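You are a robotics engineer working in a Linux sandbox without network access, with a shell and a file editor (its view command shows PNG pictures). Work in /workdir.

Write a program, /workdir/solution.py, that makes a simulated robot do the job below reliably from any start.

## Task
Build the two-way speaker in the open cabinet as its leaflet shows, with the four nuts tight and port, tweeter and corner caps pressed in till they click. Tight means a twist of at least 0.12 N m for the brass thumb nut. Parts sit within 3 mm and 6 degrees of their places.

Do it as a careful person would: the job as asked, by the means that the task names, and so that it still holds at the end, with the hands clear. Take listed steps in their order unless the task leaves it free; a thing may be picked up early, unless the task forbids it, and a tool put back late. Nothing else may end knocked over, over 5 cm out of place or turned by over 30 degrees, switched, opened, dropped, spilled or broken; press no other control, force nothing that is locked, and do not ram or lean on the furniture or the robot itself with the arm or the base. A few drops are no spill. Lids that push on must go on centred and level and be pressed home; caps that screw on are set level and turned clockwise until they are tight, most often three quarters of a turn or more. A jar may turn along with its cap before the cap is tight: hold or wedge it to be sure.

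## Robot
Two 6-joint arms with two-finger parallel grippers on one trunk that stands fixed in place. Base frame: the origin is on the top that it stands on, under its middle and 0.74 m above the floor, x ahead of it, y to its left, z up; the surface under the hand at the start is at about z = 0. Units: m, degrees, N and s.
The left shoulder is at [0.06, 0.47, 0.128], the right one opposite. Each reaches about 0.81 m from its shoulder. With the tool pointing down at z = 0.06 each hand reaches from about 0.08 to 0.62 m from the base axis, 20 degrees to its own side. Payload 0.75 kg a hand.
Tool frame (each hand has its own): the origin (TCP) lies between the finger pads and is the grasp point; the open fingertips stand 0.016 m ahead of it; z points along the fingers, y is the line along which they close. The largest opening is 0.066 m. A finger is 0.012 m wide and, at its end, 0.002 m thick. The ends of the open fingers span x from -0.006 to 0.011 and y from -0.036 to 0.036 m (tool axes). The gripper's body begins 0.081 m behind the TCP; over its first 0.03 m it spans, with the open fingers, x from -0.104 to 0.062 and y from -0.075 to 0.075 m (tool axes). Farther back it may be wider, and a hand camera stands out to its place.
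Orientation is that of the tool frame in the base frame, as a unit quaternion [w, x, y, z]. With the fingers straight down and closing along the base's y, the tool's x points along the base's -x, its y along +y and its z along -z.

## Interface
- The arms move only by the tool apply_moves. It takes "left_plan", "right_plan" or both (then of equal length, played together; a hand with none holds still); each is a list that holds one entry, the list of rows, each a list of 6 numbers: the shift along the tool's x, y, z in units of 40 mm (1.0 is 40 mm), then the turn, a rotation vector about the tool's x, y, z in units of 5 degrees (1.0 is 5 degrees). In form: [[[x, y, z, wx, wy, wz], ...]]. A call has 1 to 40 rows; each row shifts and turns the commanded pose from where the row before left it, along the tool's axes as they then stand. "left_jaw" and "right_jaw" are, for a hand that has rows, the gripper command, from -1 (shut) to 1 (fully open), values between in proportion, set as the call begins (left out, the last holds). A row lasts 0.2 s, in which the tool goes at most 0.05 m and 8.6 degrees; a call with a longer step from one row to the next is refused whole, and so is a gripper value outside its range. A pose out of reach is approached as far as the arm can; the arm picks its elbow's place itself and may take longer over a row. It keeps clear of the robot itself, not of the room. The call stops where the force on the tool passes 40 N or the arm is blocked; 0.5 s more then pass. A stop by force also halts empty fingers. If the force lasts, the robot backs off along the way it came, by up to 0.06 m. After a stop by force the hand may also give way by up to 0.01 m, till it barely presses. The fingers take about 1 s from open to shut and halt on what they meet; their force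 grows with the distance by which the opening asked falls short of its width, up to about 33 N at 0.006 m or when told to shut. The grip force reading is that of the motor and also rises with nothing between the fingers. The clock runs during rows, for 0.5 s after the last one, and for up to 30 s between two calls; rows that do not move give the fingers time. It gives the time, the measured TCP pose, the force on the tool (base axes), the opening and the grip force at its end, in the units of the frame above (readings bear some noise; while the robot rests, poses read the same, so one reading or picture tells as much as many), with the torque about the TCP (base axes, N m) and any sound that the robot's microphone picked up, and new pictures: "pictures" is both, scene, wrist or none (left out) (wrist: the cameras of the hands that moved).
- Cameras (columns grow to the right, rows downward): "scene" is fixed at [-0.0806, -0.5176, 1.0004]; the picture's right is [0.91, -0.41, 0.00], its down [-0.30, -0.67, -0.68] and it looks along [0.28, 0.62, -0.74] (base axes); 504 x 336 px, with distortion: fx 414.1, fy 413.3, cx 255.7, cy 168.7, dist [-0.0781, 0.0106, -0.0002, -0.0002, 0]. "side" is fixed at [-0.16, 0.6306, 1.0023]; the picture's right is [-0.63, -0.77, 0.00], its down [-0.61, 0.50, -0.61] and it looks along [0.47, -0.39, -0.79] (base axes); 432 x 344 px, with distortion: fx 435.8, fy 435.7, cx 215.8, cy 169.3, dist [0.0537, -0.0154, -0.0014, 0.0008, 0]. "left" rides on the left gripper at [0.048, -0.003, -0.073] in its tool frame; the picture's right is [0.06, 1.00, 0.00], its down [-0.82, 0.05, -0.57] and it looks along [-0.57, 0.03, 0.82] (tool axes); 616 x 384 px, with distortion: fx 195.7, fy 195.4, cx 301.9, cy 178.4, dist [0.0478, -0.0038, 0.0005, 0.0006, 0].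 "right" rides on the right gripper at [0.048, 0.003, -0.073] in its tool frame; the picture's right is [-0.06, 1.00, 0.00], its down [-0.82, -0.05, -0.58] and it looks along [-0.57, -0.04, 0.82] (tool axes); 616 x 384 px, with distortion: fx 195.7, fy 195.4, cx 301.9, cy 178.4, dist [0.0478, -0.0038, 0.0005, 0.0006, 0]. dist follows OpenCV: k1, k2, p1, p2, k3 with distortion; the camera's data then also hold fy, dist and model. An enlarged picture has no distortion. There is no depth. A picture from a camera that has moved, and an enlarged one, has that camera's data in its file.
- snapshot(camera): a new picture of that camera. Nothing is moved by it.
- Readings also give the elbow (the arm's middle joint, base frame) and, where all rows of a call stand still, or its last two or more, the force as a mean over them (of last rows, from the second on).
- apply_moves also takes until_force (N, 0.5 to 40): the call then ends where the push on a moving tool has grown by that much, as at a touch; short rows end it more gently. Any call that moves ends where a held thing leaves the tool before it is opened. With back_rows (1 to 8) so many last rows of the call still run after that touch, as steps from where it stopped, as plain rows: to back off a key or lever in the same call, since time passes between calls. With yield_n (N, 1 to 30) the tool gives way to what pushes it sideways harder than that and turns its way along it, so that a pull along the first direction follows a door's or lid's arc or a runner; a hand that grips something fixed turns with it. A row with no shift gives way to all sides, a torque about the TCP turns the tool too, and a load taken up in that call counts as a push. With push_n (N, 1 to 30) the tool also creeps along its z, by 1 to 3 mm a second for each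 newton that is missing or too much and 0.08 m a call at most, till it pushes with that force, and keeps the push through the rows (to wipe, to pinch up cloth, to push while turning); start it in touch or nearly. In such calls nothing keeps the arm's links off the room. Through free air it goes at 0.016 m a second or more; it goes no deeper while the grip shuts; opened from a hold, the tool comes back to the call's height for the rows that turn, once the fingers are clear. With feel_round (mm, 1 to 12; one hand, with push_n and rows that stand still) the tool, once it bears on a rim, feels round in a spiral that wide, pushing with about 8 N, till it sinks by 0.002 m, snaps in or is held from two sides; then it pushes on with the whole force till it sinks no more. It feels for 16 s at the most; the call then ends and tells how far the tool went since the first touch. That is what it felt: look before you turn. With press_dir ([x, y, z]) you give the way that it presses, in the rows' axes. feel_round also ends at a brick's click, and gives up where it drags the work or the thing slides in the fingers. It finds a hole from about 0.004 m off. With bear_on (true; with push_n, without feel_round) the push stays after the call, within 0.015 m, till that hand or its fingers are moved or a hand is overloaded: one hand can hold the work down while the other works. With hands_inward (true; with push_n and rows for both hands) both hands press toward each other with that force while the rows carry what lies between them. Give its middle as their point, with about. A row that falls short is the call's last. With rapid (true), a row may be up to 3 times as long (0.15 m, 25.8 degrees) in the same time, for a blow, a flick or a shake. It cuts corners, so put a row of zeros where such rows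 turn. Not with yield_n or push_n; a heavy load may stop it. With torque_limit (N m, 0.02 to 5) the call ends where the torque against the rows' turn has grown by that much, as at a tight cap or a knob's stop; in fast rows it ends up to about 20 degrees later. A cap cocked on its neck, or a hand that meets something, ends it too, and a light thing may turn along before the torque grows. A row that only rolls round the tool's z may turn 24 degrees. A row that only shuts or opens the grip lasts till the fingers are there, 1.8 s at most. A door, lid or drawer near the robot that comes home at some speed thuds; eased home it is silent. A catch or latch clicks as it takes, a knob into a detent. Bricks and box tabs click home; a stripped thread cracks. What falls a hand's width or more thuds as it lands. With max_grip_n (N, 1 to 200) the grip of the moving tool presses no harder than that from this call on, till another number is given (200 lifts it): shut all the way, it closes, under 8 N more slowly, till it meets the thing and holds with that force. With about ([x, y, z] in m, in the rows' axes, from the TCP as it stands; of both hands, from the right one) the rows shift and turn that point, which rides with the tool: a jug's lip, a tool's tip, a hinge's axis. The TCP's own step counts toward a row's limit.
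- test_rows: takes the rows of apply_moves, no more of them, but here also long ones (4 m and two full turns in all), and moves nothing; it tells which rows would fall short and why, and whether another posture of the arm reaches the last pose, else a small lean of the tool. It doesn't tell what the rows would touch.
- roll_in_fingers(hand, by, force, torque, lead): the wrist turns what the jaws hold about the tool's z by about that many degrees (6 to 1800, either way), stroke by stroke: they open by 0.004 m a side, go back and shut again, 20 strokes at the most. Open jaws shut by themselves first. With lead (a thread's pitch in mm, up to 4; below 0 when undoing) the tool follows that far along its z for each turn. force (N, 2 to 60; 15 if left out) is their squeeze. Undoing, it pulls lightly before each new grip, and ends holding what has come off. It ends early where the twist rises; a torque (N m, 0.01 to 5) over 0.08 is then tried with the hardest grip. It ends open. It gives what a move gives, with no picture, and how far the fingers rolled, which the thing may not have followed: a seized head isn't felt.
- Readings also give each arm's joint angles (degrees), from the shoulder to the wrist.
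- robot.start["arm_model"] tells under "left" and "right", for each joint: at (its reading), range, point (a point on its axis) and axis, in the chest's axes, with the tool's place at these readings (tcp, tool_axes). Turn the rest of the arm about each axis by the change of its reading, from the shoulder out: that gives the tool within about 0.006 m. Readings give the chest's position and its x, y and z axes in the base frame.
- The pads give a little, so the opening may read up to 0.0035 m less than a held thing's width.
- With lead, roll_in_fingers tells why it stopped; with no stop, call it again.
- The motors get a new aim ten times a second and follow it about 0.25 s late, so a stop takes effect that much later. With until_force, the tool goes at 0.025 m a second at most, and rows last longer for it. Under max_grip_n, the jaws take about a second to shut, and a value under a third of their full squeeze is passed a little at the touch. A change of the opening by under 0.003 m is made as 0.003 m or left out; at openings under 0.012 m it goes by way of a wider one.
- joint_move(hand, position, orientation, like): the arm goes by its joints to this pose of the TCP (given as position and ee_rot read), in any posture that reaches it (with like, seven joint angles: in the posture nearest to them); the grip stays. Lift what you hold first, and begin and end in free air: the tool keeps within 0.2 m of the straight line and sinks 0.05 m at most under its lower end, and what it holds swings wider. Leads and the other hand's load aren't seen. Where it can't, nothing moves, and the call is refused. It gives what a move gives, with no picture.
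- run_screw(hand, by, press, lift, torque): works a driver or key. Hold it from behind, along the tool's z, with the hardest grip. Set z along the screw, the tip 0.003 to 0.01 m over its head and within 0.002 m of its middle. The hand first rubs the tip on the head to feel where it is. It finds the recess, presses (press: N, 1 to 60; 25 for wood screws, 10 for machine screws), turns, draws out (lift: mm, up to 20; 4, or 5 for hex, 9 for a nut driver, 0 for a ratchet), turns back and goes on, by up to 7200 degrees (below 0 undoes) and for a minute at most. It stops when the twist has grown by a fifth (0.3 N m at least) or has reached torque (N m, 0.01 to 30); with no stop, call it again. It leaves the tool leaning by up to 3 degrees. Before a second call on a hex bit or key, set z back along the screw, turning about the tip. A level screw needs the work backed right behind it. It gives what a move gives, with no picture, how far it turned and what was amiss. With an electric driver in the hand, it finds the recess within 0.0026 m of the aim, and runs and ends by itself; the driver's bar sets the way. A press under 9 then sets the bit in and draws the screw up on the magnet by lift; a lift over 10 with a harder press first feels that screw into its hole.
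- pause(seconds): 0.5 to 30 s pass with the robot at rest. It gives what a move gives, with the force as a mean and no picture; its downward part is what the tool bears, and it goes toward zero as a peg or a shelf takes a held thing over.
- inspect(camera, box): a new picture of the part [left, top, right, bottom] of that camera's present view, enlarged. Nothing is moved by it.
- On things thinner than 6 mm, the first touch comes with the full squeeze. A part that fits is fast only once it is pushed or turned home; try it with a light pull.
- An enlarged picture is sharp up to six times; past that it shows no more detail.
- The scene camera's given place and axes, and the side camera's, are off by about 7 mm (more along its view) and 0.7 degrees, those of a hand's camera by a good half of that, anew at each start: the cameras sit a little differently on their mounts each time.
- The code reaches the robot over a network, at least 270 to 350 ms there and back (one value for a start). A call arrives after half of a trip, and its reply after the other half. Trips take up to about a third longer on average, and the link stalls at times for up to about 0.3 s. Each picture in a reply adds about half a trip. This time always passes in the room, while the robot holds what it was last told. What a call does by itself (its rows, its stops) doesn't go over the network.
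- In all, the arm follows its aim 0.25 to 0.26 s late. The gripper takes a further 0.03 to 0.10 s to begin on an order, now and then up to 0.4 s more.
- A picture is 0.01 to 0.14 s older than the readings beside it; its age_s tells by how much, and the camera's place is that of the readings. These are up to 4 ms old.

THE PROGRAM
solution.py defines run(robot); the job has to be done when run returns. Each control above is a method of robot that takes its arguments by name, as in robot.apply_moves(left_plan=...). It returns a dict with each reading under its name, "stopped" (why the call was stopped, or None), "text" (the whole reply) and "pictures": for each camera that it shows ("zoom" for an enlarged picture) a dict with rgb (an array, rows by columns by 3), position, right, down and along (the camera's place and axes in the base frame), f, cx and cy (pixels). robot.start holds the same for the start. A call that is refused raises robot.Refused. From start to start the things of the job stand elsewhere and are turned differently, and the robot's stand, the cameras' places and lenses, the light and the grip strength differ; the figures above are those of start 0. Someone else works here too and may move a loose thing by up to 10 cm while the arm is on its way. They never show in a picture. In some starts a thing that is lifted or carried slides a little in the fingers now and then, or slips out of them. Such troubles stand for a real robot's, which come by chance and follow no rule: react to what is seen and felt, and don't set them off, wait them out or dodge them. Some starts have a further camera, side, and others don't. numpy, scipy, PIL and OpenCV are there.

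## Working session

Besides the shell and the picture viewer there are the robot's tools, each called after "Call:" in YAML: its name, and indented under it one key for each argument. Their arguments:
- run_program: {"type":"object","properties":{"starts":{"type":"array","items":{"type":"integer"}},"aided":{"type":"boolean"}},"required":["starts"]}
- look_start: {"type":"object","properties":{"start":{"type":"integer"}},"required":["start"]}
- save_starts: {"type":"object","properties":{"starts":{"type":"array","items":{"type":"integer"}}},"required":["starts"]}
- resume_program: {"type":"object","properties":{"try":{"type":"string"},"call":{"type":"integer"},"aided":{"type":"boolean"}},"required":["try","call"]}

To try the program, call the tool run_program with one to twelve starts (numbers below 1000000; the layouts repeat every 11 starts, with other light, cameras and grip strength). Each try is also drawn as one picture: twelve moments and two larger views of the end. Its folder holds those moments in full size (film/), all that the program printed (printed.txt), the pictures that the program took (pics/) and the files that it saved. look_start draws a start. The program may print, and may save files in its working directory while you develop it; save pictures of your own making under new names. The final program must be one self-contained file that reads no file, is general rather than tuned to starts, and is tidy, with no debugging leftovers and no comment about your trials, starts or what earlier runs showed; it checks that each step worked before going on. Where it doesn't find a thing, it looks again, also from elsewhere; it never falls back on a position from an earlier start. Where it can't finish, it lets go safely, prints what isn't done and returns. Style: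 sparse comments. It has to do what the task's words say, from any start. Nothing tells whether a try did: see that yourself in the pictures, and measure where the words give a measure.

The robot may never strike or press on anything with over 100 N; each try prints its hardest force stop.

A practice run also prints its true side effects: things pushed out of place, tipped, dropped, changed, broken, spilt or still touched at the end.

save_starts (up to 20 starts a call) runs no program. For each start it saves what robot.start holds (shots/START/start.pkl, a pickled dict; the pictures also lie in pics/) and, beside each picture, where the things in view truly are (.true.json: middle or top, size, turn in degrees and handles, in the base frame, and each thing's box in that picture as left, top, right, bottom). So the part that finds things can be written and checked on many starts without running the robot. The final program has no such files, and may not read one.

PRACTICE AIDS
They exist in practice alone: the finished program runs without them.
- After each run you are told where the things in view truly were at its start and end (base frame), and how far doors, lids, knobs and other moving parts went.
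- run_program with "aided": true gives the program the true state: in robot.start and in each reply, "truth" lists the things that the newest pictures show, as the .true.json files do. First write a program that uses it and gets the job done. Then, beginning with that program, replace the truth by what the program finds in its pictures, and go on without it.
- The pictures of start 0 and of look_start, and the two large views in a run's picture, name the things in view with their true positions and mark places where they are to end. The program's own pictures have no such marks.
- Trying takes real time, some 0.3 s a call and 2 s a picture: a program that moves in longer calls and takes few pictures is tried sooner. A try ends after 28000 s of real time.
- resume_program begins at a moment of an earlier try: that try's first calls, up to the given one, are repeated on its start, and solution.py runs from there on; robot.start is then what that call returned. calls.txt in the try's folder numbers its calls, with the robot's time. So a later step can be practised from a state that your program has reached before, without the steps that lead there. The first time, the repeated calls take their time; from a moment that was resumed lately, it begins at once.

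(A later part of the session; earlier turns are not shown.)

```bash
cd /workdir && cat src/p4_bench.py
```

```text
# ---------------------------------------------------------------- moving and looking about the bench

GAZE = 12 * DEG
FIXTURES = [Thing(Kind("mast", 45., 900), flat(0, 0))] + [
    Thing(Kind("arm base", radius, height), flat(60, y)) for y in (-470, 470) for radius, height in ((118., 70), (90., 180))]


def hand_points(opening, bulk=0.):
    """Points on the surface of the gripper, in the tool's frame: fingers, rail, cameras and wrist. bulk widens the body."""
    points = []
    for up in (0, 6, 13, 21, 30, 42, 55, 68, 82):
        front, back = min(8.3 + .2 * up, 20), max(-1.8 - .45 * up, -31)
        points += [(x, side * (opening / 2 + y), TIP - up) for side in (-1, 1) for y in (0, min(1.6 + .46 * up, 28))
                   for x in (back, (back + front) / 2, front)]
    points += [(x, y, z) for x in (-22 - .6 * bulk, 22 + .6 * bulk) for y in (-80, -54, -27, 0, 27, 54, 80) for z in (-78, -102)]
    points += [(x, y * (22 + bulk), z) for x, z in ((-42, -83), (-62, -100), (-83, -91), (-104, -82), (-116, -107))
               for y in (-1, -.5, 0, .5, 1)]
    points += [(x, y, z) for x, z in ((42, -72), (53, -62), (66, -74)) for y in (-13, 13)]
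    points += [(x, y, z) for x, y in outline(42 + .5 * bulk, count=8) for z in (-130, -170, -215)]
    return np.array(points, float)


class Leaflet:
    """The tent card behind the cabinet. T is the middle of its front edge."""
    LEAN = 29 * DEG

    def __init__(self):
        self.T, self.half = flat(530, 240), 280.

    def distance(self, points):
        x, y, z = np.moveaxis(app(inv(self.T), points), -1, 0)
        beyond = np.stack([z * np.sin(self.LEAN) - x * np.cos(self.LEAN), abs(y) - self.half, z - 285])
        return norm(np.moveaxis(np.maximum(beyond, 0), 0, -1)) + np.minimum(beyond.max(0), 0)

    def covers(self, point):
        x, y, _ = app(inv(self.T), point)
        return x > -5 and abs(y) < self.half

    def find(self, views):
        """Its pale face tells where it stands along the bench, and its edges how far back."""
        slope = turn(1, self.LEAN) @ UP
        face = lattice((0, -120), (1, 620), 4) + np.array([(x, 0, 0) + up * slope for x in (535, 555) for up in (6, 14)])[:, None]
        pale = np.sum([painted(view, face, view.arm.table, [PAPER]) for view in views], 0).max(0)
        middle = face[0, np.convolve(np.sign(pale), np.ones(105), "same").argmax(), 1]
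        edges = np.vstack([segment((0, -205, 1), (0, 205, 1), slope, -YELLOWER, 60)] +
                          [segment((0, y, 1), (0, y, 1) + 150 * slope, (0, -np.sign(y), 0), -YELLOWER, 25) for y in (-210, 210)])
        found = max((fit(views, lambda eye: edges, flat(x, middle + y), [20, 8, .5, .002, .04, .03], 10)
                     for x in (530, 545, 560) for y in (-12, 0, 12)), key=lambda found: found.count)
        log('leaflet', middle, found.share, found.count, found.T[:3, 3], yaw_of(found.T) / DEG)
        self.T, self.half = (found.T, 211.) if found.share > .35 else (flat(530, middle), 225.)


class Bench:
    """Both arms, and what is known of the things around them."""

    def __init__(self, robot):
        self.robot = robot
        self.left, self.right = Arm(robot, "left"), Arm(robot, "right")
        self.cabinet = Thing(CABINET, np.eye(4))
        self.things, self.leaflet = [self.cabinet], Leaflet()
        self.fitted, self.rests, self.scene_error = [], [], None
        self.upset, self.seat_ways = set(), []

    def room(self, points, things):
        """Distance from each point to the nearest of these things and of the fixtures."""
        return np.min([thing.distance(points) for thing in [self.leaflet] + FIXTURES + things], 0)

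    def clearance(self, arm, poses, opening=None):
        points = hand_points(arm.opening if opening is None else opening)
        if arm.held:
            points = np.r_[points, arm.held.corners(arm.grip)]
        swept = np.array([app(T, points) for T in poses])
        return min(self.room(swept, self.things).min(), swept[..., 2].min())

    def raised(self, arm, T, height):
        above = shifted(T, UP * max(height - T[2, 3], 0))
        inward = -turn(2, arm.bearing(T[:3, 3]))[:, 0]
        for pull in range(0, 150, 6):
            if arm.reaches(shifted(above, pull * inward)):
                return shifted(above, pull * inward)
        return T

    def travel(self, arm, goal, **options):
        """Goes up as far as needed, across, and down to the goal."""
        start, best = arm.tool, None
        for height in (0, 70, 100, 130, 160, 190, 230, 280):
            a, b = self.raised(arm, start, height), self.raised(arm, goal, height)
            qa, qb = arm.joints(a), arm.joints(b)
            way = [arm.place(qa + (qb - qa) * t) for t in np.linspace(0, 1, 16)]
            length = sum(norm(A[:3, 3] - B[:3, 3]) for A, B in zip(way, way[1:]))
            swing = sum(norm(gap(A, B)[3:]) for A, B in zip(way, way[1:]))
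            spare = self.clearance(arm, way, max(arm.opening, options.get("opening", 0)))
            spare -= min(22, 3 + length / 4 + 30 * swing)
            if best is None or spare > best[0] + 1:
                best = spare, a, b, qa, qb, length, swing
            if spare > 0:
                break
        _, a, b, qa, qb, length, swing = best
        rows = int(max(length / (24 if arm.held else 32), swing / (5.8 * DEG))) + 2
        path = [arm.joints(T) for T in between(start, a, 20)] if norm(gap(start, a)) > 1 else []
        path += [qa + (qb - qa) * (t - np.sin(2 * np.pi * t) / 16) for t in np.arange(1, rows + 1) / rows]
        path += [arm.joints(T) for T in between(b, goal, 18)] if norm(gap(b, goal)) > 1 else []
        if arm.drive(path, **{"rest": 2, **options}):
            raise Setback(f"the {arm.side} arm was stopped on its way")

    def vantage(self, arm, target, distance, heading, lean=(0, 0)):
        """A pose from which the hand's camera looks at a point, as nearly from the wanted side as it can."""
        outward = turn(2, arm.bearing(target))[:, 0]
        for extra in np.r_[0:62:4, -8:-40:-8] * DEG:
            for more in (0, 40, 80):
                ray = unit(np.r_[lean, -1] + np.tan(extra) * outward)
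                R = rot(unit(np.cross(-UP, ray)) * np.arccos(-ray[2])) @ downward(heading, GAZE)
                T = pose(target - (distance + more) * ray - R @ arm.mount[:3, 3], R)
                if arm.reaches(T, 4 * DEG) and self.clearance(arm, [T], FULL_OPENING) > 25:
                    return T
        return None

    def look(self, arm, points=None, margin=1.15):
        """A picture by the hand's camera (by the fixed one if there is no arm), enlarged round the points if there are any."""
        camera, box = arm.side if arm else "scene", None
        if points is not None:
            wide = View(self.robot.start["pictures"][camera])
            pixels = np.clip(wide.project(app(inv(arm.tool @ arm.mount if arm else wide.eye), points)), 0, wide.size)
            extent = wide.size * max(((pixels.max(0) - pixels.min(0)) * margin / wide.size).max(), 1 / 5.9)
            if extent[0] < .7 * wide.size[0]:
                corner = np.clip((pixels.max(0) + pixels.min(0) - extent) / 2, 0, wide.size - extent)
                box = [int(v) for v in np.r_[corner, corner + extent]]
        reply = self.robot.inspect(camera=camera, box=box) if box else self.robot.snapshot(camera=camera)
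        return View(next(iter(reply["pictures"].values())), arm)

    def park(self, arm):
        rest = pose((300, 480 * arm.sign, 250), downward(0))
        if norm(arm.tool[:3, 3] - rest[:3, 3]) > 30:
            self.travel(arm, rest)

    def use(self, arm):
        """Gets the other arm out of the way."""
        self.park(self.right if arm is self.left else self.left)

    # The readings are off by some degrees per joint. Pictures of the cabinet and of the fingers tell by how much.

    def calibration_poses(self, arm):
        target = app(self.cabinet.T, (0, 0, 70))
        bearing = arm.bearing(target)
        side, out = turn(2, bearing)[:2, 1], turn(2, bearing)[:2, 0]
        if arm is self.left:
            plan = [(0, 280, 0, 0), (-65, 210, .25, 0), (-140, 200, 0, -.2), (-80, 270, -.3, .2), (0, 180, 0, -.15),
                    (70, 230, -.25, .15), (140, 200, .1, 0), (60, 200, .3, .35)]
        else:
            plan = [(0, 340, 0, .3), (-70, 300, .3, .5), (-125, 300, -.3, .8), (0, 420, -.4, 1.2), (70, 290, -.3, .5),
                    (125, 320, .3, .8), (20, 250, .1, 1.1)]
        poses = [self.vantage(arm, target, distance, bearing + roll * DEG, a * side + b * out)
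                 for roll, distance, a, b in plan]
        return [T for T in poses if T is not None]

    def calibrate(self):
        for attempt in range(3):
            sightings = []
            for arm in (self.left, self.right):
                self.sight_cabinet(arm, sightings)
                self.park(arm)
            for dropped in range(3):
                counts = [sum(view.arm is arm and not own for view, own, _ in sightings)
                          for arm in (self.left, self.right)]
                if counts[0] < 6 or counts[1] < 4:
                    break
                misfits = self.adjust(sightings)
                if misfits.max() < 5:
                    return
                del sightings[misfits.argmax()]
            self.find_cabinet()
        raise Trouble("the arms could not be calibrated on the cabinet")

    def sight_cabinet(self, arm, sightings):
        good = 0
        self.use(arm)
        for number, T in enumerate(self.calibration_poses(arm)):
            self.travel(arm, T, opening=(66, 30, 66, 48)[number % 4], pictures="wrist")
            wide = View(arm.reply["pictures"][arm.side], arm)
            fingers = locate([wide], finger_edges(arm.opening), np.eye(4), [2, 2, 4, .01, .01, .02], 2,
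                             [inv(arm.mount)])
            if fingers.share > .6:
                sightings.append((wide, True, Fit(inv(arm.mount) @ fingers.T, information=fingers.information)))
            doubt = (1, .4, .25, .15)[min(good, 3)]
            found = self.free_fit(wide, self.cabinet.T, doubt)
            if found.share < .6 and doubt < 1:
                found = self.free_fit(wide, self.cabinet.T, 1)
            if found.share < .6:
                continue
            close = self.look(arm, self.cabinet.corners(wide.eye @ found.T), 1.05)
            found = fit([close], cabinet_edges, found.T, [9, 9, 9, .1, .1, .1], 2, [np.eye(4)])
            log('cal', arm.side, number, 'fingers', round(fingers.share, 2), 'cab', round(found.share, 2), found.count)
            if found.share > .6:
                sightings.append((close, False, found))
                good += 1
                if good < 4:
                    self.adjust(sightings)

    def free_fit(self, view, guess, doubt):
        """The cabinet in the camera's frame, with little trust in where the camera is."""
        spread = np.array([22, 22, 10, .07, .07, .08]) * doubt
        fits = [locate([view], cabinet_edges, guess @ flat(0, 0, 0, half), spread, 5, [inv(view.eye)])
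                for half in ((0, np.pi) if doubt == 1 else (0,))]
        fits = [fit([view], cabinet_edges, inv(view.eye) @ f.T, [30, 30, 30, .2, .2, .2], 3, [np.eye(4)]) for f in fits]
        return max(fits, key=lambda found: found.count)

    def adjust(self, sightings):
        """Solves for both arms' errors and the cabinet's pose. Returns each sighting's misfit."""
        arms = [self.left, self.right]
        floor = np.diag(np.array([.25, .25, .25, .07 * DEG, .07 * DEG, .07 * DEG]) ** 2)
        terms = []
        for view, own, found in sightings:
            scatter = np.linalg.inv(found.information + np.diag([1e-3] * 3 + [10] * 3)) + floor
            terms.append((arms.index(view.arm), view.q, own, found.T, np.linalg.cholesky(np.linalg.inv(scatter)).T))
        view, _, found = next(sighting for sighting in sightings if not sighting[1])
        standing = levelled(view.eye @ found.T)
        per_arm = np.r_[np.array([.8, .4, .4, 3, 3, 3]) * DEG, 5, 5, 1, .2 * DEG, .2 * DEG, 0, 4, 4, 6, [.5 * DEG] * 3]
        spread = np.r_[per_arm, per_arm, 300, 300, 0, 0, 0, 1]

        def apply(x):
            x = x * spread
            for arm, own in zip(arms, x[:36].reshape(2, 3, 6)):
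                arm.offset, arm.mount = own[0], nudged(arm.stated_mount, own[2])
                arm.base = nudged(pose(arm.shoulder), own[1]) @ pose(-arm.shoulder)
            self.cabinet.T = nudged(standing, x[36:])

        def misfit(x):
            apply(x)
            out = [x]
            for k, q, own, seen, weight in terms:
                arm = arms[k]
                out.append(weight @ gap(seen, inv(arm.mount) if own else inv(arm.place(q) @ arm.mount) @ self.cabinet.T))
            return np.concatenate(out)

        answer = least_squares(misfit, np.zeros(len(spread)), method="lm", ftol=1e-4)
        apply(answer.x)
        misfits = norm(answer.fun[len(spread):].reshape(-1, 6))
        log('adj', misfits.max(), self.cabinet.T[:3, 3], yaw_of(self.cabinet.T) / DEG)
        return misfits
```

```bash
cd /workdir && cat src/p5_scout.py
```

```text
# ---------------------------------------------------------------- keeping track of the parts

SURVEY = {"right": [(90, -90), (260, -90), (430, -90), (600, -90)],
          "left": [(80, 190), (230, 160), (380, 160), (520, 180), (490, 450), (340, 450), (190, 450)]}


def perched(T):
    """Whether a loose part lies on the speaker rather than on the bench."""
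    return bool(T[2, 3] > 50)


def lying_spread(kind, T, doubt):
    """How far a loose part may be from a guess. The baffle can lie tipped on its rest, and anything on the speaker."""
    if kind is BAFFLE:
        return doubt * np.array([1, 1, .5, .008, .008, .01])
    rise, tip = (doubt / 3, .02 * doubt) if perched(T) else (.5, .002)
    return np.array([doubt, doubt, rise, tip, tip, .025 * doubt if kind.period else .001])


class Scout(Bench):
    def loose(self, kind):
        return [thing for thing in self.things if thing.kind.part is kind]

    def missing(self, kind):
        held = [arm.held for arm in (self.left, self.right) if arm.held]
        return kind.count - sum(thing.kind.part is kind for thing in self.things + self.fitted + held)

    def find_cabinet(self):
        cameras = [name for name in ("scene", "side") if name in self.robot.start["pictures"]]
        for needed in (.6, .25):
            views = [View(self.robot.snapshot(camera=name)["pictures"][name]) for name in cameras]
            found = [spot for view in views for spot in spots(view, table_shade([view]), CABINET, most=1)]
            score, T = max(found, key=lambda spot: spot[0], default=(0, None))
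            if score > needed:
                self.cabinet.T = T
                return
            for arm in (self.left, self.right):
                self.travel(arm, pose((330, 600 * arm.sign, 280), downward(0)))
        raise Trouble("the cabinet was not found")

    def overview(self, arm, target, heading=0., lean=(0, 0)):
        T = self.vantage(arm, np.r_[target[:2], 0], 370, heading, lean)
        if T is None:
            return []
        self.use(arm)
        self.travel(arm, T, **({} if arm.held else {"opening": FULL_OPENING}))
        view = View(self.robot.inspect(camera=arm.side, box=[162, 0, 442, 175])["pictures"]["zoom"], arm)
        keep('s', view)
        return [view]

    def survey(self, lean=(0, 0), earlier=()):
        views = list(earlier)
        for arm in (self.right, self.left):
            own = [view for target in SURVEY[arm.side] for view in self.overview(arm, target, 0, lean)]
            if arm.table is None:
                arm.table = table_shade(own)
            views += own
        self.leaflet.find([view for view in views if view.shows(app(inv(view.eye), [(550, y, 0) for y in range(0, 500, 50)])).any()])
        self.things = [self.cabinet]
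        for kind in KIT:
            self.identify(kind, views)
        self.rests += [Thing(BAFFLE, levelled(thing.T)) for thing in self.loose(BAFFLE)]
        return views

    def vacant(self, T):
        return not self.leaflet.covers(T[:3, 3]) and all(
            thing.distance(np.r_[T[:2, 3], thing.T[2, 3] + 3]) > 1 + 5 * (thing.height < 15) for thing in self.things)

    def in_sight(self, view, T):
        local = inv(self.cabinet.T)
        return not any(covered(app(local, [T[:3, 3]]), app(local, view.eye[:3, 3]), CABINET.shape, z)[0] for z in (45, FRONT))

    def identify(self, kind, views):
        """Adds the missing parts of a kind that these pictures show."""
        wanted = self.missing(kind)
        if wanted <= 0:
            return
        lift = 12 if kind is BAFFLE else 0
        hits = [(score, shifted(T, UP * lift), view) for view in views for score, T in spots(view, view.arm.table, kind)
                if score > (.3 if kind is BAFFLE else .45) and self.vacant(T)]
        places = []
        for score, T, view in sorted(hits, key=lambda hit: -hit[0]):
            place = next((p for p in places if norm(p[0][1][:2, 3] - T[:2, 3]) < np.min(kind.shape) + 8), None)
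            if place is None:
                places.append([(score, T, view)])
            else:
                place.append((score, T, view))
        verdicts = []
        for place in places[:wanted + 6]:
            fits = []
            for score, T, view in place[:3]:
                found = locate([view], kind.edges, T, lying_spread(kind, T, 8 if lift else 3), 4 if lift else 2)
                fits.append((found.share, found.T, view))
                if found.share > .75:
                    break
            share, T, view = max(fits, key=lambda entry: entry[0])
            if share > (.3 if place[0][0] > .85 else .5):
                verdicts.append((2 * place[0][0] + share, Thing(kind, T, view)))
            if sum(score > 2.6 for score, _ in verdicts) >= wanted:
                break
        verdicts.sort(key=lambda verdict: -verdict[0])
        log('identify', kind.name, [(round(float(m), 2), t.T[:2, 3].round(0)) for m, t in verdicts])
        self.things += [thing for _, thing in verdicts[:wanted]]

    def identify_fallen(self, kind, views):
        """Adds a part that these pictures show lying in another way than upright."""
        hits = [(score, Thing(stance, T, view)) for stance in kind.stances[1:] if stance in PATTERNS for view in views
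                for score, T in spots(view, view.arm.table, stance) if score > .4 and self.vacant(T) and self.in_sight(view, T)]
        log('fallen', kind.name, [(round(float(m), 2), kind.stances.index(t.kind), t.T[:2, 3].round(0)) for m, t in hits])
        tried = []
        for _, thing in sorted(hits, key=lambda hit: -hit[0]):
            if len(tried) < 3 and all(norm(thing.T[:2, 3] - place) > 15 for place in tried):
                tried.append(thing.T[:2, 3])
                self.things.append(thing)
                if self.examine(thing):
                    return

    def perches(self, near):
        """Where something dropped near this point may lie on the speaker: on its front, or in the woofer's cone."""
        places = [flat(x, y, FRONT) for x, y, _ in lattice((-63, -99), (64, 100), 18).reshape(-1, 3)]
        if self.has(WOOFER):
            places = [shifted(T, UP * 4 * (abs(T[:2, 3] - WOOFER_HOLE).max() < 47)) for T in places
                      if norm(T[:2, 3] - WOOFER_HOLE) > 33]
            places += [flat(*WOOFER_HOLE, 85.5, angle * DEG) @ pose((21, 0, 0), turn(1, -32 * DEG))
                       for angle in range(0, 360, 30)]
        return sorted((self.cabinet.T @ T for T in places), key=lambda T: norm(T[:2, 3] - near[:2]))[:40]

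    def identify_perched(self, kind, near):
        """Adds a part that has fallen onto the speaker."""
        arm, places = self.left, self.perches(near)
        middle = np.mean(places, 0)[:3, 3]
        bearing = arm.bearing(middle)
        stand = self.vantage(arm, middle, 190 + kind.height, bearing, .3 * turn(2, bearing)[:2, 0])
        if stand is None:
            return
        self.use(arm)
        self.travel(arm, stand, opening=FULL_OPENING)
        view = self.look(arm, np.vstack([Thing(kind, T).corners() for T in places]), 1)
        taken = [Thing(thing.kind, self.cabinet.T @ thing.T) for thing in self.fitted if not thing.kind.period]
        best = 0, None
        for T in places:
            for stance in kind.stances:
                score, _, found = self.fit_stance(view, stance, T)
                free = all(thing.distance(found.T[:3, 3] + 5 * UP) > 3 for thing in taken)
                if score > best[0] and free and abs(gap(T, found.T)[2]) < 4.5:
                    best = score, Thing(stance, found.T)
                    log('perched', kind.name, kind.stances.index(stance), score, found.share, gap(self.cabinet.T, found.T) * [1, 1, 1, 57, 57, 57])
        keep('perch', view, T=best[1].T if best[1] else T, kind=kind.name, stance=kind.stances.index(best[1].kind) if best[1] else 0, cab=self.cabinet.T, near=near, fitted=[(t.kind.name, t.T) for t in self.fitted])
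        if best[1]:
            self.things.append(best[1])
            self.examine(best[1])

    def search(self, kind, near=None):
        """Looks for a part that is missing: near where it was, then all over the bench."""
        self.upset.add(kind)
        known = len(self.loose(kind))
        for lean in ((0, 0), (.35, 0), (-.3, .3), (0, -.4)) if near is not None else ():
            views = self.overview(self.left if near[1] > 40 else self.right, near, 0, lean)
            for step in (self.identify, self.identify_fallen):
                step(kind, views)
                if len(self.loose(kind)) > known:
                    return
            if not any(lean) and self.has(BAFFLE) and self.cabinet.distance(np.r_[near[:2], 40]) < 40:
                self.identify_perched(kind, near)
                if len(self.loose(kind)) > known:
                    return
        for lean in ((0, 0), (.3, .25), (-.25, -.3)):
            views = self.survey(lean)
            if self.missing(kind):
                self.identify_fallen(kind, views)
            if self.loose(kind):
                return
        raise Trouble(f"no {kind.name} was found")

    def examine(self, thing):
        """Finds out from close by how a part lies. Says whether it is there, and forgets it if it isn't."""
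        part, middle = thing.kind.part, app(thing.T, UP * thing.height / 2)
        size, ground = np.hypot(np.max(part.shape), part.height / 2), thing.T if perched(thing.T) else flat(*middle[:2])
        stands = [(arm, self.vantage(arm, middle, 130 + 2 * size, arm.bearing(middle) + turned,
                                     .4 * turn(2, arm.bearing(middle) + aside)[:2, 0]))
                  for turned, aside in ((0, 0), (1, 1), (-1, -1)) for arm in
                  ((self.left, self.right) if middle[1] > 0 else (self.right, self.left))]
        best = Fit(ground), part
        for arm, T in [stand for stand in stands if stand[1] is not None][:3]:
            self.use(arm)
            self.travel(arm, T, opening=FULL_OPENING)
            view = self.look(arm, middle + (size + 8) * np.r_[np.eye(3), -np.eye(3)], 1)
            verdicts = sorted((self.fit_stance(view, stance, ground) for stance in part.stances), key=lambda v: -v[0])
            _, stance, found = verdicts[0]
            keep('examine', view, T=found.T, kind=part.name, stance=part.stances.index(stance), middle=middle)
            log('examine', part.name, [(part.stances.index(s), round(m), round(f.share, 2)) for m, s, f in verdicts], found.T[:2, 3])
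            if found.share > best[0].share:
                best = found, stance
            if found.share > .7:
                break
        found, stance = best
        if found.share < .55:
            self.things.remove(thing)
            return False
        thing.kind, thing.height, thing.T, thing.examined = stance, stance.height, found.T, True
        return True

    def fit_stance(self, view, stance, ground):
        """How well a way of lying explains the picture: the edges that are found count for it, the others against it."""
        model = plain(stance.likeness) if perched(ground) else stance.likeness
        spread = lying_spread(stance, ground, 5) * [1, 1, 1, 1, 1, 1.6]
        yaws = np.arange(0, stance.period, min(np.pi / 6, 14 / np.max(stance.shape))) if stance.period else [0]
        found = max((locate([view], model, ground @ flat(0, 0, 0, yaw), spread) for yaw in yaws), key=merit)
        return merit(found), stance, found

    def sight(self, arm, thing, doubt=4.):
        """Takes a close look at a loose part. Says whether it is still there."""
        view = self.look(arm, thing.corners(margin=2 * doubt), 1)
        model = plain(thing.kind.edges) if perched(thing.T) else thing.kind.edges
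        found = locate([view], model, thing.T, lying_spread(thing.kind, thing.T, doubt))
        keep('sight', view, T=found.T, kind=thing.kind.name, stance=thing.kind.part.stances.index(thing.kind))
        log('sight', thing.kind.name, found.share, found.count, gap(thing.T, found.T)[:3])
        if found.share > .55:
            thing.T = found.T
        return found.share > .55

    # The speaker is followed by the edges of the cabinet or, once that is shut, of its front.

    def has(self, kind):
        return any(thing.kind is kind for thing in self.fitted)

    def speaker_edges(self, eye):
        if self.has(BAFFLE):
            front = [thing for thing in self.fitted if thing.kind in (TWEETER, PORT, WOOFER)]
            edges = [rim((70., 110.), FRONT, -YELLOWER - .3 * LIGHTER, count=160, trim=4)]
            edges[0][facing(edges[0], eye), 9:12] = ANY
            edges += [rim(radius, FRONT, ANY, at, count) for kind, radius, at, count in
                      ((WOOFER, 40., WOOFER_HOLE, 48), (TWEETER, 17.5, TWEETER_HOLE, 24), (PORT, 16.4, PORT_HOLE, 24))
                      if not self.has(kind)]
            edges = np.vstack(edges + [moved(plain(thing.kind.edges), thing.T)(eye) for thing in front])
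            edges = edges[edges[:, 2] > FRONT - 1]
            blockers = [thing for thing in self.fitted if thing.kind in (NUT, WASHER, CAP)]
        else:
            edges, blockers = cabinet_edges(eye), self.fitted
        for thing in blockers:
            local, top = inv(thing.T), 2 if thing.kind is BOARD else thing.kind.height
            edges = edges[~covered(app(local, edges[:, :3]), app(local, eye), np.add(thing.kind.shape, 3.), top)]
            if thing.kind is BLOCK:
                edges = edges[thing.distance(edges[:, :3]) > 6]
        foot = rim((70., 110.), 0, -LIGHTER, count=80, trim=4)
        return np.vstack([edges, foot[facing(foot, eye) & (norm(eye[:2]) > 250)]])

    def comb(self, view, guess, stray, free=2e-4):
        """Searches a picture for the speaker, up to stray mm from the guess."""
        step = min(stray, 17)
        spread = [step, step, 200 * free, free, free, .008 * step]
        shifts = lattice([-stray + step] * 2, [stray] * 2, 2 * step).reshape(-1, 3)
        return max((locate([view], self.speaker_edges, shifted(guess, shift), spread, 3) for shift in shifts),
                   key=lambda found: found.count)

    def sight_speaker(self, arm, stray=0):
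        """Says whether the hand's camera finds the speaker where it was thought to be."""
        view, guess = self.look(arm), levelled(self.cabinet.T)
        if arm.held:
            view.hide(arm.held.corners(view.tool @ arm.grip, 1))
        found = fit([view], self.speaker_edges, guess, [2.5, 2.5, .04, 2e-4, 2e-4, .015], 2.5)
        if found.share < .7:
            found = self.comb(view, guess, stray or 7)
        keep('speaker', view, T=found.T, fitted=[(t.kind.name, t.T) for t in self.fitted])
        log('speaker', found.share, found.rough, found.count, gap(guess, found.T)[:3], gap(guess, found.T)[3:] / DEG)
        if found.rough > (.55 if self.has(BAFFLE) and not stray else .7) and found.count > (40 if stray else 24):
            self.cabinet.T = found.T
            return True
        return False

    # The fixed camera is too far off to tell where the speaker is, but it tells well how far it has moved.

    def watch(self, stray, free=2e-4):
        arm, error = self.left, np.eye(4) if self.scene_error is None else self.scene_error
        guess = error @ levelled(self.cabinet.T)
        view = self.look(None, self.cabinet.corners(guess, stray + 12), 1)
        view.hide(app(error @ arm.tool, hand_points(arm.opening)))
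        if arm.held:
            view.hide(arm.held.corners(error @ arm.tool @ arm.grip))
        found = self.comb(view, guess, stray, free)
        keep('speaker', view, T=found.T, fitted=[(t.kind.name, t.T) for t in self.fitted])
        log('watch', stray, found.share, found.rough, found.count, gap(guess, found.T)[:3], gap(guess, found.T)[3:] / DEG)
        return found.T if found.rough > .68 and found.count > 40 else None

    def mark_speaker(self):
        seen = self.watch(51, .015) if self.scene_error is None else self.watch(3)
        if seen is not None:
            self.scene_error = seen @ inv(levelled(self.cabinet.T))

    def follow_speaker(self):
        """Says whether the fixed camera finds the speaker."""
        for stray in (5, 119) if self.scene_error is not None else ():
            seen = self.watch(stray)
            if seen is not None:
                self.cabinet.T = levelled(inv(self.scene_error) @ seen)
                return True
        return False

    def find_speaker(self):
        """Looks for the speaker from high up, with the hand whose view is free."""
        self.follow_speaker()
        arm = self.right if self.left.held and self.left.held.kind in (BAFFLE, WOOFER) else self.left
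        for turned, lean in ((0, (0, 0)), (0, (.3, .3)), (-1, (-.3, 0))):
            top = app(self.cabinet.T, (0, 0, 80))
            T = self.vantage(arm, top, 270, arm.bearing(top) + turned, lean)
            if T is None:
                continue
            self.use(arm)
            self.travel(arm, T)
            if self.sight_speaker(arm, 119):
                return self.use(self.left)
        raise Trouble("the cabinet was lost from sight")
```

```bash
cd /workdir && cat src/p6_hands.py
```

```text
# ---------------------------------------------------------------- taking and putting down

PAD = 3.
HOVER = 32.
PITCHES = (0, -12, 12, -24, 24, -33, 33, -40, 40, -46, 46, -52)
SKEWS = (0, -12, 12, -24, 24)
BOXES = (BLOCK, BRACE)


def pad_point(kind):
    """The point between the fingertips that goes to the part's hold. A nut has to be on the wrist's axis."""
    return np.array([0 if kind is NUT else PAD, 0, TIP])


def open_width(kind):
    return min(kind.width + (14 if kind.part is BLOCK else 10), FULL_OPENING)


def depth(kind):
    """How far the fingertips go down beside the part."""
    return kind.height - kind.hold[2, 3] if kind is not BAFFLE else 7


def hover(kind):
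    return max(HOVER, depth(kind) + 12)


def backed(T, by):
    return shifted(T, -by * T[:3, 2])


class Grasp:
    """A way to take a part: the turn about its upright, a skew of the fingers, and their lean forward and sideways."""

    def __init__(self, arm, spin, skew=0., pitch=0., cant=0.):
        self.arm, self.spin, self.skew, self.pitch, self.cant = arm, spin, skew, pitch, cant
        self.cost, self.room = 0., 0.

    def tool(self, kind, T):
        spin, sideways = flat(0, 0, 0, self.spin), abs(np.sin(self.cant))
        hold = T @ (kind.hold @ spin if kind.period > np.pi else spin @ kind.hold) @ pose(-UP * sideways * kind.width / 2)
        R = hold[:3, :3] @ downward(self.skew, self.pitch) @ turn(0, self.cant)
        dip = max(np.sin(self.pitch) * (pad_point(kind)[0] - edge) for edge in (-1.8, 8.2)) + sideways * open_width(kind) / 2
        floor = T[2, 3] + .5 if perched(T) else 0
        return pose(hold[:3, 3] + max(floor + 1.2 + dip - hold[2, 3], 0) * UP - R @ pad_point(kind), R)

    def grip(self, kind, T):
        """How the part will sit in the hand once the fingers have shut and turned its flat faces square to them."""
        tool, pad = self.arm.tool, pad_point(kind)
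        if kind.part in BOXES and (self.skew or self.cant):
            tool = pose(app(tool, pad), Grasp(self.arm, self.spin, 0, self.pitch).tool(kind, T)[:3, :3]) @ pose(-pad)
        grip = inv(tool) @ T @ flat(0, 0, 0, self.spin * (kind.period <= np.pi))
        return shifted(grip, [0, -app(grip, kind.hold[:3, 3])[1], 0])


class Hands(Scout):
    def strain(self, arm, poses):
        """How awkward these poses are for the arm; infinite if it can't take one of them."""
        if not all(arm.reaches(T, 2 * DEG) for T in poses):
            return np.inf
        q = arm.joints(poses[0])
        return abs(q[5]) + abs(q[3]) + 4 * max(50 * DEG - q[2], 0) + 4 * max(25 * DEG - q[4], 0)

    def neighbours(self, thing):
        """What the hand has to keep off when it takes this part."""
        others = [other for other in self.things if other is not thing]
        if not perched(thing.T):
            return others
        posts = [Thing(Kind("post", 3., height), flat(*at)) for places, height in ((PINS, 97), (STUDS, 108)) for at in places]
        posts += [Thing(Kind("plug", 10., 103), flat(*WOOFER_HOLE))] * self.has(WOOFER)
        around = [Thing(other.kind, self.cabinet.T @ other.T) for other in posts + self.fitted if other.kind is not BAFFLE]
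        return others[1:] + [other for other in around if other.distance(app(thing.T, 2 * UP)) > 0]

    def hand_room(self, T, opening, things):
        points = hand_points(opening, np.clip((np.pi - tilt_of(T)) / DEG * 2 - 48, 0, 26))
        swept = np.array([app(backed(T, by), points) for by in (0, 12, HOVER)])
        near = [thing for thing in things if thing.distance(T[:3, 3]) < 230]
        body = swept[0, points[:, 2] < -30]
        return min(self.room(swept, near).min(), self.room(body, self.rests).min(), body[:, 2].min())

    def clutter(self, thing, T):
        """The share of the ground under the fingertips that didn't look like bare bench."""
        if thing.view is None or thing.kind.hold[2, 3] > 18 or thing.kind is BAFFLE:
            return 0.
        half = open_width(thing.kind) / 2
        points = app(T, [(x, side * (half + y), TIP) for x in (-3, 3, 9) for y in (1, 5) for side in (-1, 1)])
        X = app(inv(thing.view.eye), np.c_[points[:, :2], np.full(len(points), 10)])
        shade = shades(thing.view.sample(thing.view.project(X)[None], .8)[0]) - thing.view.arm.table
        return np.mean((abs(shade[:, 1:]) > (.08, .13)).any(1) & thing.view.shows(X))

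    def best_grasp(self, thing, grasps):
        kind, others = thing.kind, self.neighbours(thing)
        for grasp in grasps:
            T = grasp.tool(kind, thing.T)
            grasp.cost = self.strain(grasp.arm, [T, shifted(T, 7 * UP), backed(T, hover(kind))])
            if grasp.cost < np.inf:
                widths = [open_width(kind)] + [kind.width] * perched(thing.T)
                grasp.room = min(self.hand_room(T, width, others) for width in widths)
                grasp.cost += 1.2 * max(7 - grasp.room, 0) + (abs(grasp.pitch) / 8 + abs(grasp.cant) / 5) / DEG
                grasp.cost += abs(grasp.skew) / (6 if kind.part in BOXES else 60) / DEG
                grasp.cost += 8 * self.clutter(thing, T)
                grasp.cost += 5 * sum(norm(rotvec(R.T @ T[:3, :3])) < .5 for R in thing.failed)
        return min((grasp for grasp in grasps if grasp.cost < np.inf), key=lambda grasp: grasp.cost, default=None)

    def useful_grasp(self, thing, room):
        """A grasp with which the left hand can take the part to its seat or, if it has fallen over, tip it up."""
        kind, ways = thing.kind, self.seat_ways
        if kind.righted:
            tip = tilt_of(kind.body @ inv(kind.righted.body))
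            ways = [(spin, tip / 2 - 7 * DEG) for spin in kind.turns()]
            ways += [(np.pi, -tip / 2 - 7 * DEG)] * (kind.period > np.pi)
        grasp = self.best_grasp(thing, [Grasp(self.left, spin, 0, pitch) for spin, pitch in ways])
        return grasp if grasp and grasp.room > room and len(thing.failed) < 2 else None

    def any_grasp(self, thing):
        kind = thing.kind
        boxy = kind.part in BOXES
        skews = SKEWS if boxy else range(-90, 90, 15) if kind in (BOARD, WOOFER) else (0,)
        for cants in ((0,), SKEWS):
            grasp = self.best_grasp(thing, [Grasp(arm, spin, skew * DEG, pitch * DEG, cant * DEG)
                                            for arm in (self.left, self.right) for spin in kind.spins()
                                            for skew in skews for pitch in PITCHES for cant in cants])
            if not boxy or grasp and grasp.room > 1:
                break
        if grasp is None or grasp.room < -6:
            raise Trouble(f"the {kind.name} is out of reach")
        return grasp

    def take(self, thing, grasp):
        """Picks a part up. Says whether the hand holds it."""
        arm, kind = grasp.arm, thing.kind
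        self.use(arm)
        self.travel(arm, backed(grasp.tool(kind, thing.T), hover(kind)), opening=open_width(kind))
        before = thing.T
        if not self.sight(arm, thing):
            self.things.remove(thing)
            self.search(kind.part, thing.T[:3, 3])
            return False
        if norm(thing.T[:2, 3] - before[:2, 3]) > 5:
            return False
        T = grasp.tool(kind, thing.T)
        arm.line(backed(T, depth(kind) + 6), 8, rest=1)
        miss = arm.settle(T, pad_point(kind), 1., min(depth(kind) + 1, 6), 3)
        high = (app(arm.tool, pad_point(kind)) - app(T, pad_point(kind)))[2]
        log('take', kind.name, arm.side, 'spin', grasp.spin / DEG, 'pitch', grasp.pitch / DEG, 'skew', grasp.skew / DEG, 'cant', grasp.cant / DEG, 'room', grasp.room, 'miss', miss, 'high', high)
        if miss > 3.5 or high > 2.5:
            thing.failed.append(T[:3, :3])
            arm.line(backed(T, hover(kind)))
            return False
        arm.grip = grasp.grip(kind, thing.T)
        thing.T = thing.T @ flat(0, 0, 0, grasp.spin * (kind.period <= np.pi))
        arm.jaws(0)
        log('shut', arm.opening, arm.reply[arm.side + '_finger_force'])
        if self.grips(arm, kind):
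            arm.held = thing
            self.things.remove(thing)
            arm.line(shifted(arm.tool, 7 * UP), 4)
            self.edge_away(arm)
            arm.line(self.raised(arm, arm.tool, arm.tool[2, 3] + 22), 10, rest=1)
            if self.grips(arm, kind) and (self.sight_held(arm, 2.) or grasp.cant):
                return True
            arm.line(shifted(T, UP), 6)
            self.things.append(thing)
            arm.held = None
        thing.failed.append(T[:3, :3])
        thing.examined = False
        arm.jaws(open_width(kind))
        arm.line(backed(T, hover(kind)))
        return False

    def edge_away(self, arm):
        """Moves a part that has just left the ground away from a fixture on which it would catch going up."""
        if self.room(arm.held.corners(arm.tool @ arm.grip), []).min() < 3:
            goals = [shifted(arm.tool, length * turn(2, angle * DEG)[:, 0] + 2 * UP)
                     for length in (0, 8, 16, 24) for angle in range(0, 360, 30)]
            arm.line(max(goals, key=lambda T: arm.reaches(T) * 99 + min(self.clearance(arm, [T]), 5)), 5)

    def grips(self, arm, kind):
        return -(12 if kind.part is BLOCK else 5) < arm.opening - kind.width < 2.5

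    def sight_held(self, arm, doubt=1.):
        """Measures how the part sits in the fingers. It may have slid, or swung about the line between them."""
        thing, frames = arm.held, [inv(arm.mount)]
        model = plain(thing.kind.edges)
        view = self.look(arm, thing.corners(arm.tool @ arm.grip, 2 * doubt), 1)
        spread = np.array([.8, .8, .5, .025, .025, .012 if thing.kind.period else .001]) * doubt
        found = fit([view], model, arm.grip, spread, 1.5 * doubt, frames)
        if found.share < .7:
            swings = [pose((PAD, 0, TIP - 2), turn(1, angle * DEG)) @ pose((-PAD, 0, 2 - TIP))
                      for angle in (0, -10, 10, -22, 22, -36, 36)]
            others = [locate([view], model, swing @ arm.grip, np.maximum(spread, [3, 3, 3, .05, .05, 0]), 2, frames)
                      for swing in swings]
            other = max(others, key=lambda entry: entry.share * (entry.count > 15))
            found = other if other.share > found.share + .1 and other.count > 15 else found
        keep('held', view, grip=found.T, guess=arm.grip, kind=thing.kind.name, stance=thing.kind.part.stances.index(thing.kind))
        log('held', thing.kind.name, found.share, found.count, gap(arm.grip, found.T)[:3], gap(arm.grip, found.T)[3:] / DEG)
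        if found.share > .5:
            arm.grip = found.T
        return found.share > .5

    def check_held(self, arm):
        if not (self.grips(arm, arm.held.kind) and self.sight_held(arm)):
            raise Setback(f"the {arm.held.kind.name} is not where it was in the fingers")

    def let_go(self, arm, opening):
        arm.jaws(opening)
        arm.held = None

    def free_place(self, arm):
        """A place for the held part from which the left hand can take it as it needs to."""
        thing, kind = arm.held, arm.held.kind
        grid = lattice((110, -90), (500, 530 - np.max(kind.shape)), 20).reshape(-1, 3)
        foot = np.array([(x, y, 4) for scale in (1, .5) for x, y in outline(np.multiply(kind.shape, scale), count=24)])
        away = norm(grid - thing.T[:3, 3])
        far = np.maximum(norm(grid[:, :2] - self.left.shoulder[:2]) - 460, 0) / 25 + away / 300
        far += np.maximum(norm(grid[:, :2] - arm.shoulder[:2]) - 560, 0) / 25 + 6 * (away < 60) * bool(thing.failed)
        unfit = thing.failed or perched(thing.T) or kind.part in self.upset and kind.part.stances[1:]
        places = [] if unfit else [(0, thing.T)]
        for yaw in np.arange(0, 360, 30) * DEG:
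            room = self.room(grid[:, None] + app(flat(0, 0, 0, yaw), foot), self.things + self.rests).min(1)
            cost = far + np.maximum(35 - np.minimum(room, self.cabinet.distance(grid + 4 * UP) - 70), 0) / 3
            places += [(cost[k], flat(*grid[k, :2], 0, yaw)) for k in np.flatnonzero(room > 6)]
        best, weighed = (np.inf, None), 0
        for cost, T in sorted(places, key=lambda place: place[0])[:3000]:
            tool = T @ inv(arm.grip)
            if cost < best[0]:
                cost += self.strain(arm, [tool, shifted(tool, 25 * UP)])
            if cost < best[0]:
                cost += 2 * max(8 - self.hand_room(tool, open_width(kind), self.things), 0)
            if cost < best[0]:
                extra = self.regrasp_cost(kind, T)
                weighed += extra < 100
                best = min(best, (cost + extra, T), key=lambda place: place[0])
            if kind.righted and weighed > 50:
                break
        if best[1] is None:
            raise Trouble("there is no free place on the bench")
        return best[1]

    def regrasp_cost(self, kind, T):
        """How hard it is to take a part up from there. One that lies on its side may roll a little first."""
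        grasp = self.useful_grasp(Thing(kind, T), 4)
        if not grasp or not kind.righted:
            return 0 if grasp else 100
        rolled = [self.useful_grasp(Thing(kind, T @ flat(0, 9 * side, 0, .1 * side)), 2.5) for side in (-1, 1)]
        return grasp.cost + max(14 - grasp.room, 0) / 2 + 8 * rolled.count(None)

    def set_down(self, arm):
        thing, T = arm.held, self.free_place(arm)
        self.travel(arm, shifted(T, 22 * UP) @ inv(arm.grip))
        self.sight_held(arm)
        if arm.opening < 3:
            raise Setback(f"the {thing.kind.name} is gone from the fingers")
        arm.line(shifted(T, 4 * UP) @ inv(arm.grip), 6)
        arm.line(shifted(T, -.7 * UP) @ inv(arm.grip), 1.5)
        rest = arm.tool @ arm.grip
        log('set down', thing.kind.name, rest[:3, 3])
        self.let_go(arm, max(open_width(thing.kind), arm.opening + 11))
        self.things.append(Thing(thing.kind, pose((*rest[:2, 3], T[2, 3]), T[:3, :3])))
        arm.line(backed(arm.tool, hover(thing.kind)), 10)

    def recover(self):
        """Empties the hands after a setback, and looks for what has fallen."""
        for arm in (self.left, self.right):
            thing = arm.held
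            arm.jaws(0 if thing else arm.opening)
            if thing and arm.opening > 3:
                self.set_down(arm)
            elif thing:
                arm.held = None
                self.search(thing.kind.part, arm.tool[:3, 3])

    def fetch(self, kind):
        """Gets a part of this kind into the left hand, held in one of the ways that reach its seat."""
        for attempt in range(18):
            if not self.loose(kind):
                self.search(kind)
            thing = min(self.loose(kind), key=lambda thing: norm(thing.T[:3, 3] - self.left.shoulder) - 999 * perched(thing.T))
            if kind in self.upset and kind.stances[1:] and not (thing.examined or self.examine(thing)):
                self.search(kind, thing.T[:3, 3])
                continue
            useful = self.useful_grasp(thing, 2.5)
            grasp = useful or self.any_grasp(thing)
            arm, stance = grasp.arm, thing.kind
            if not self.take(thing, grasp):
                continue
            square = arm is self.left and not (grasp.skew or grasp.cant)
            if not stance.righted and square and (grasp.spin, grasp.pitch) in self.seat_ways:
                return
            if useful:
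                arm.grip = arm.grip @ stance.body @ inv(stance.righted.body)
                arm.held = Thing(stance.righted, thing.T)
            self.set_down(arm)
        raise Trouble(f"the {kind.name} could not be picked up")
```

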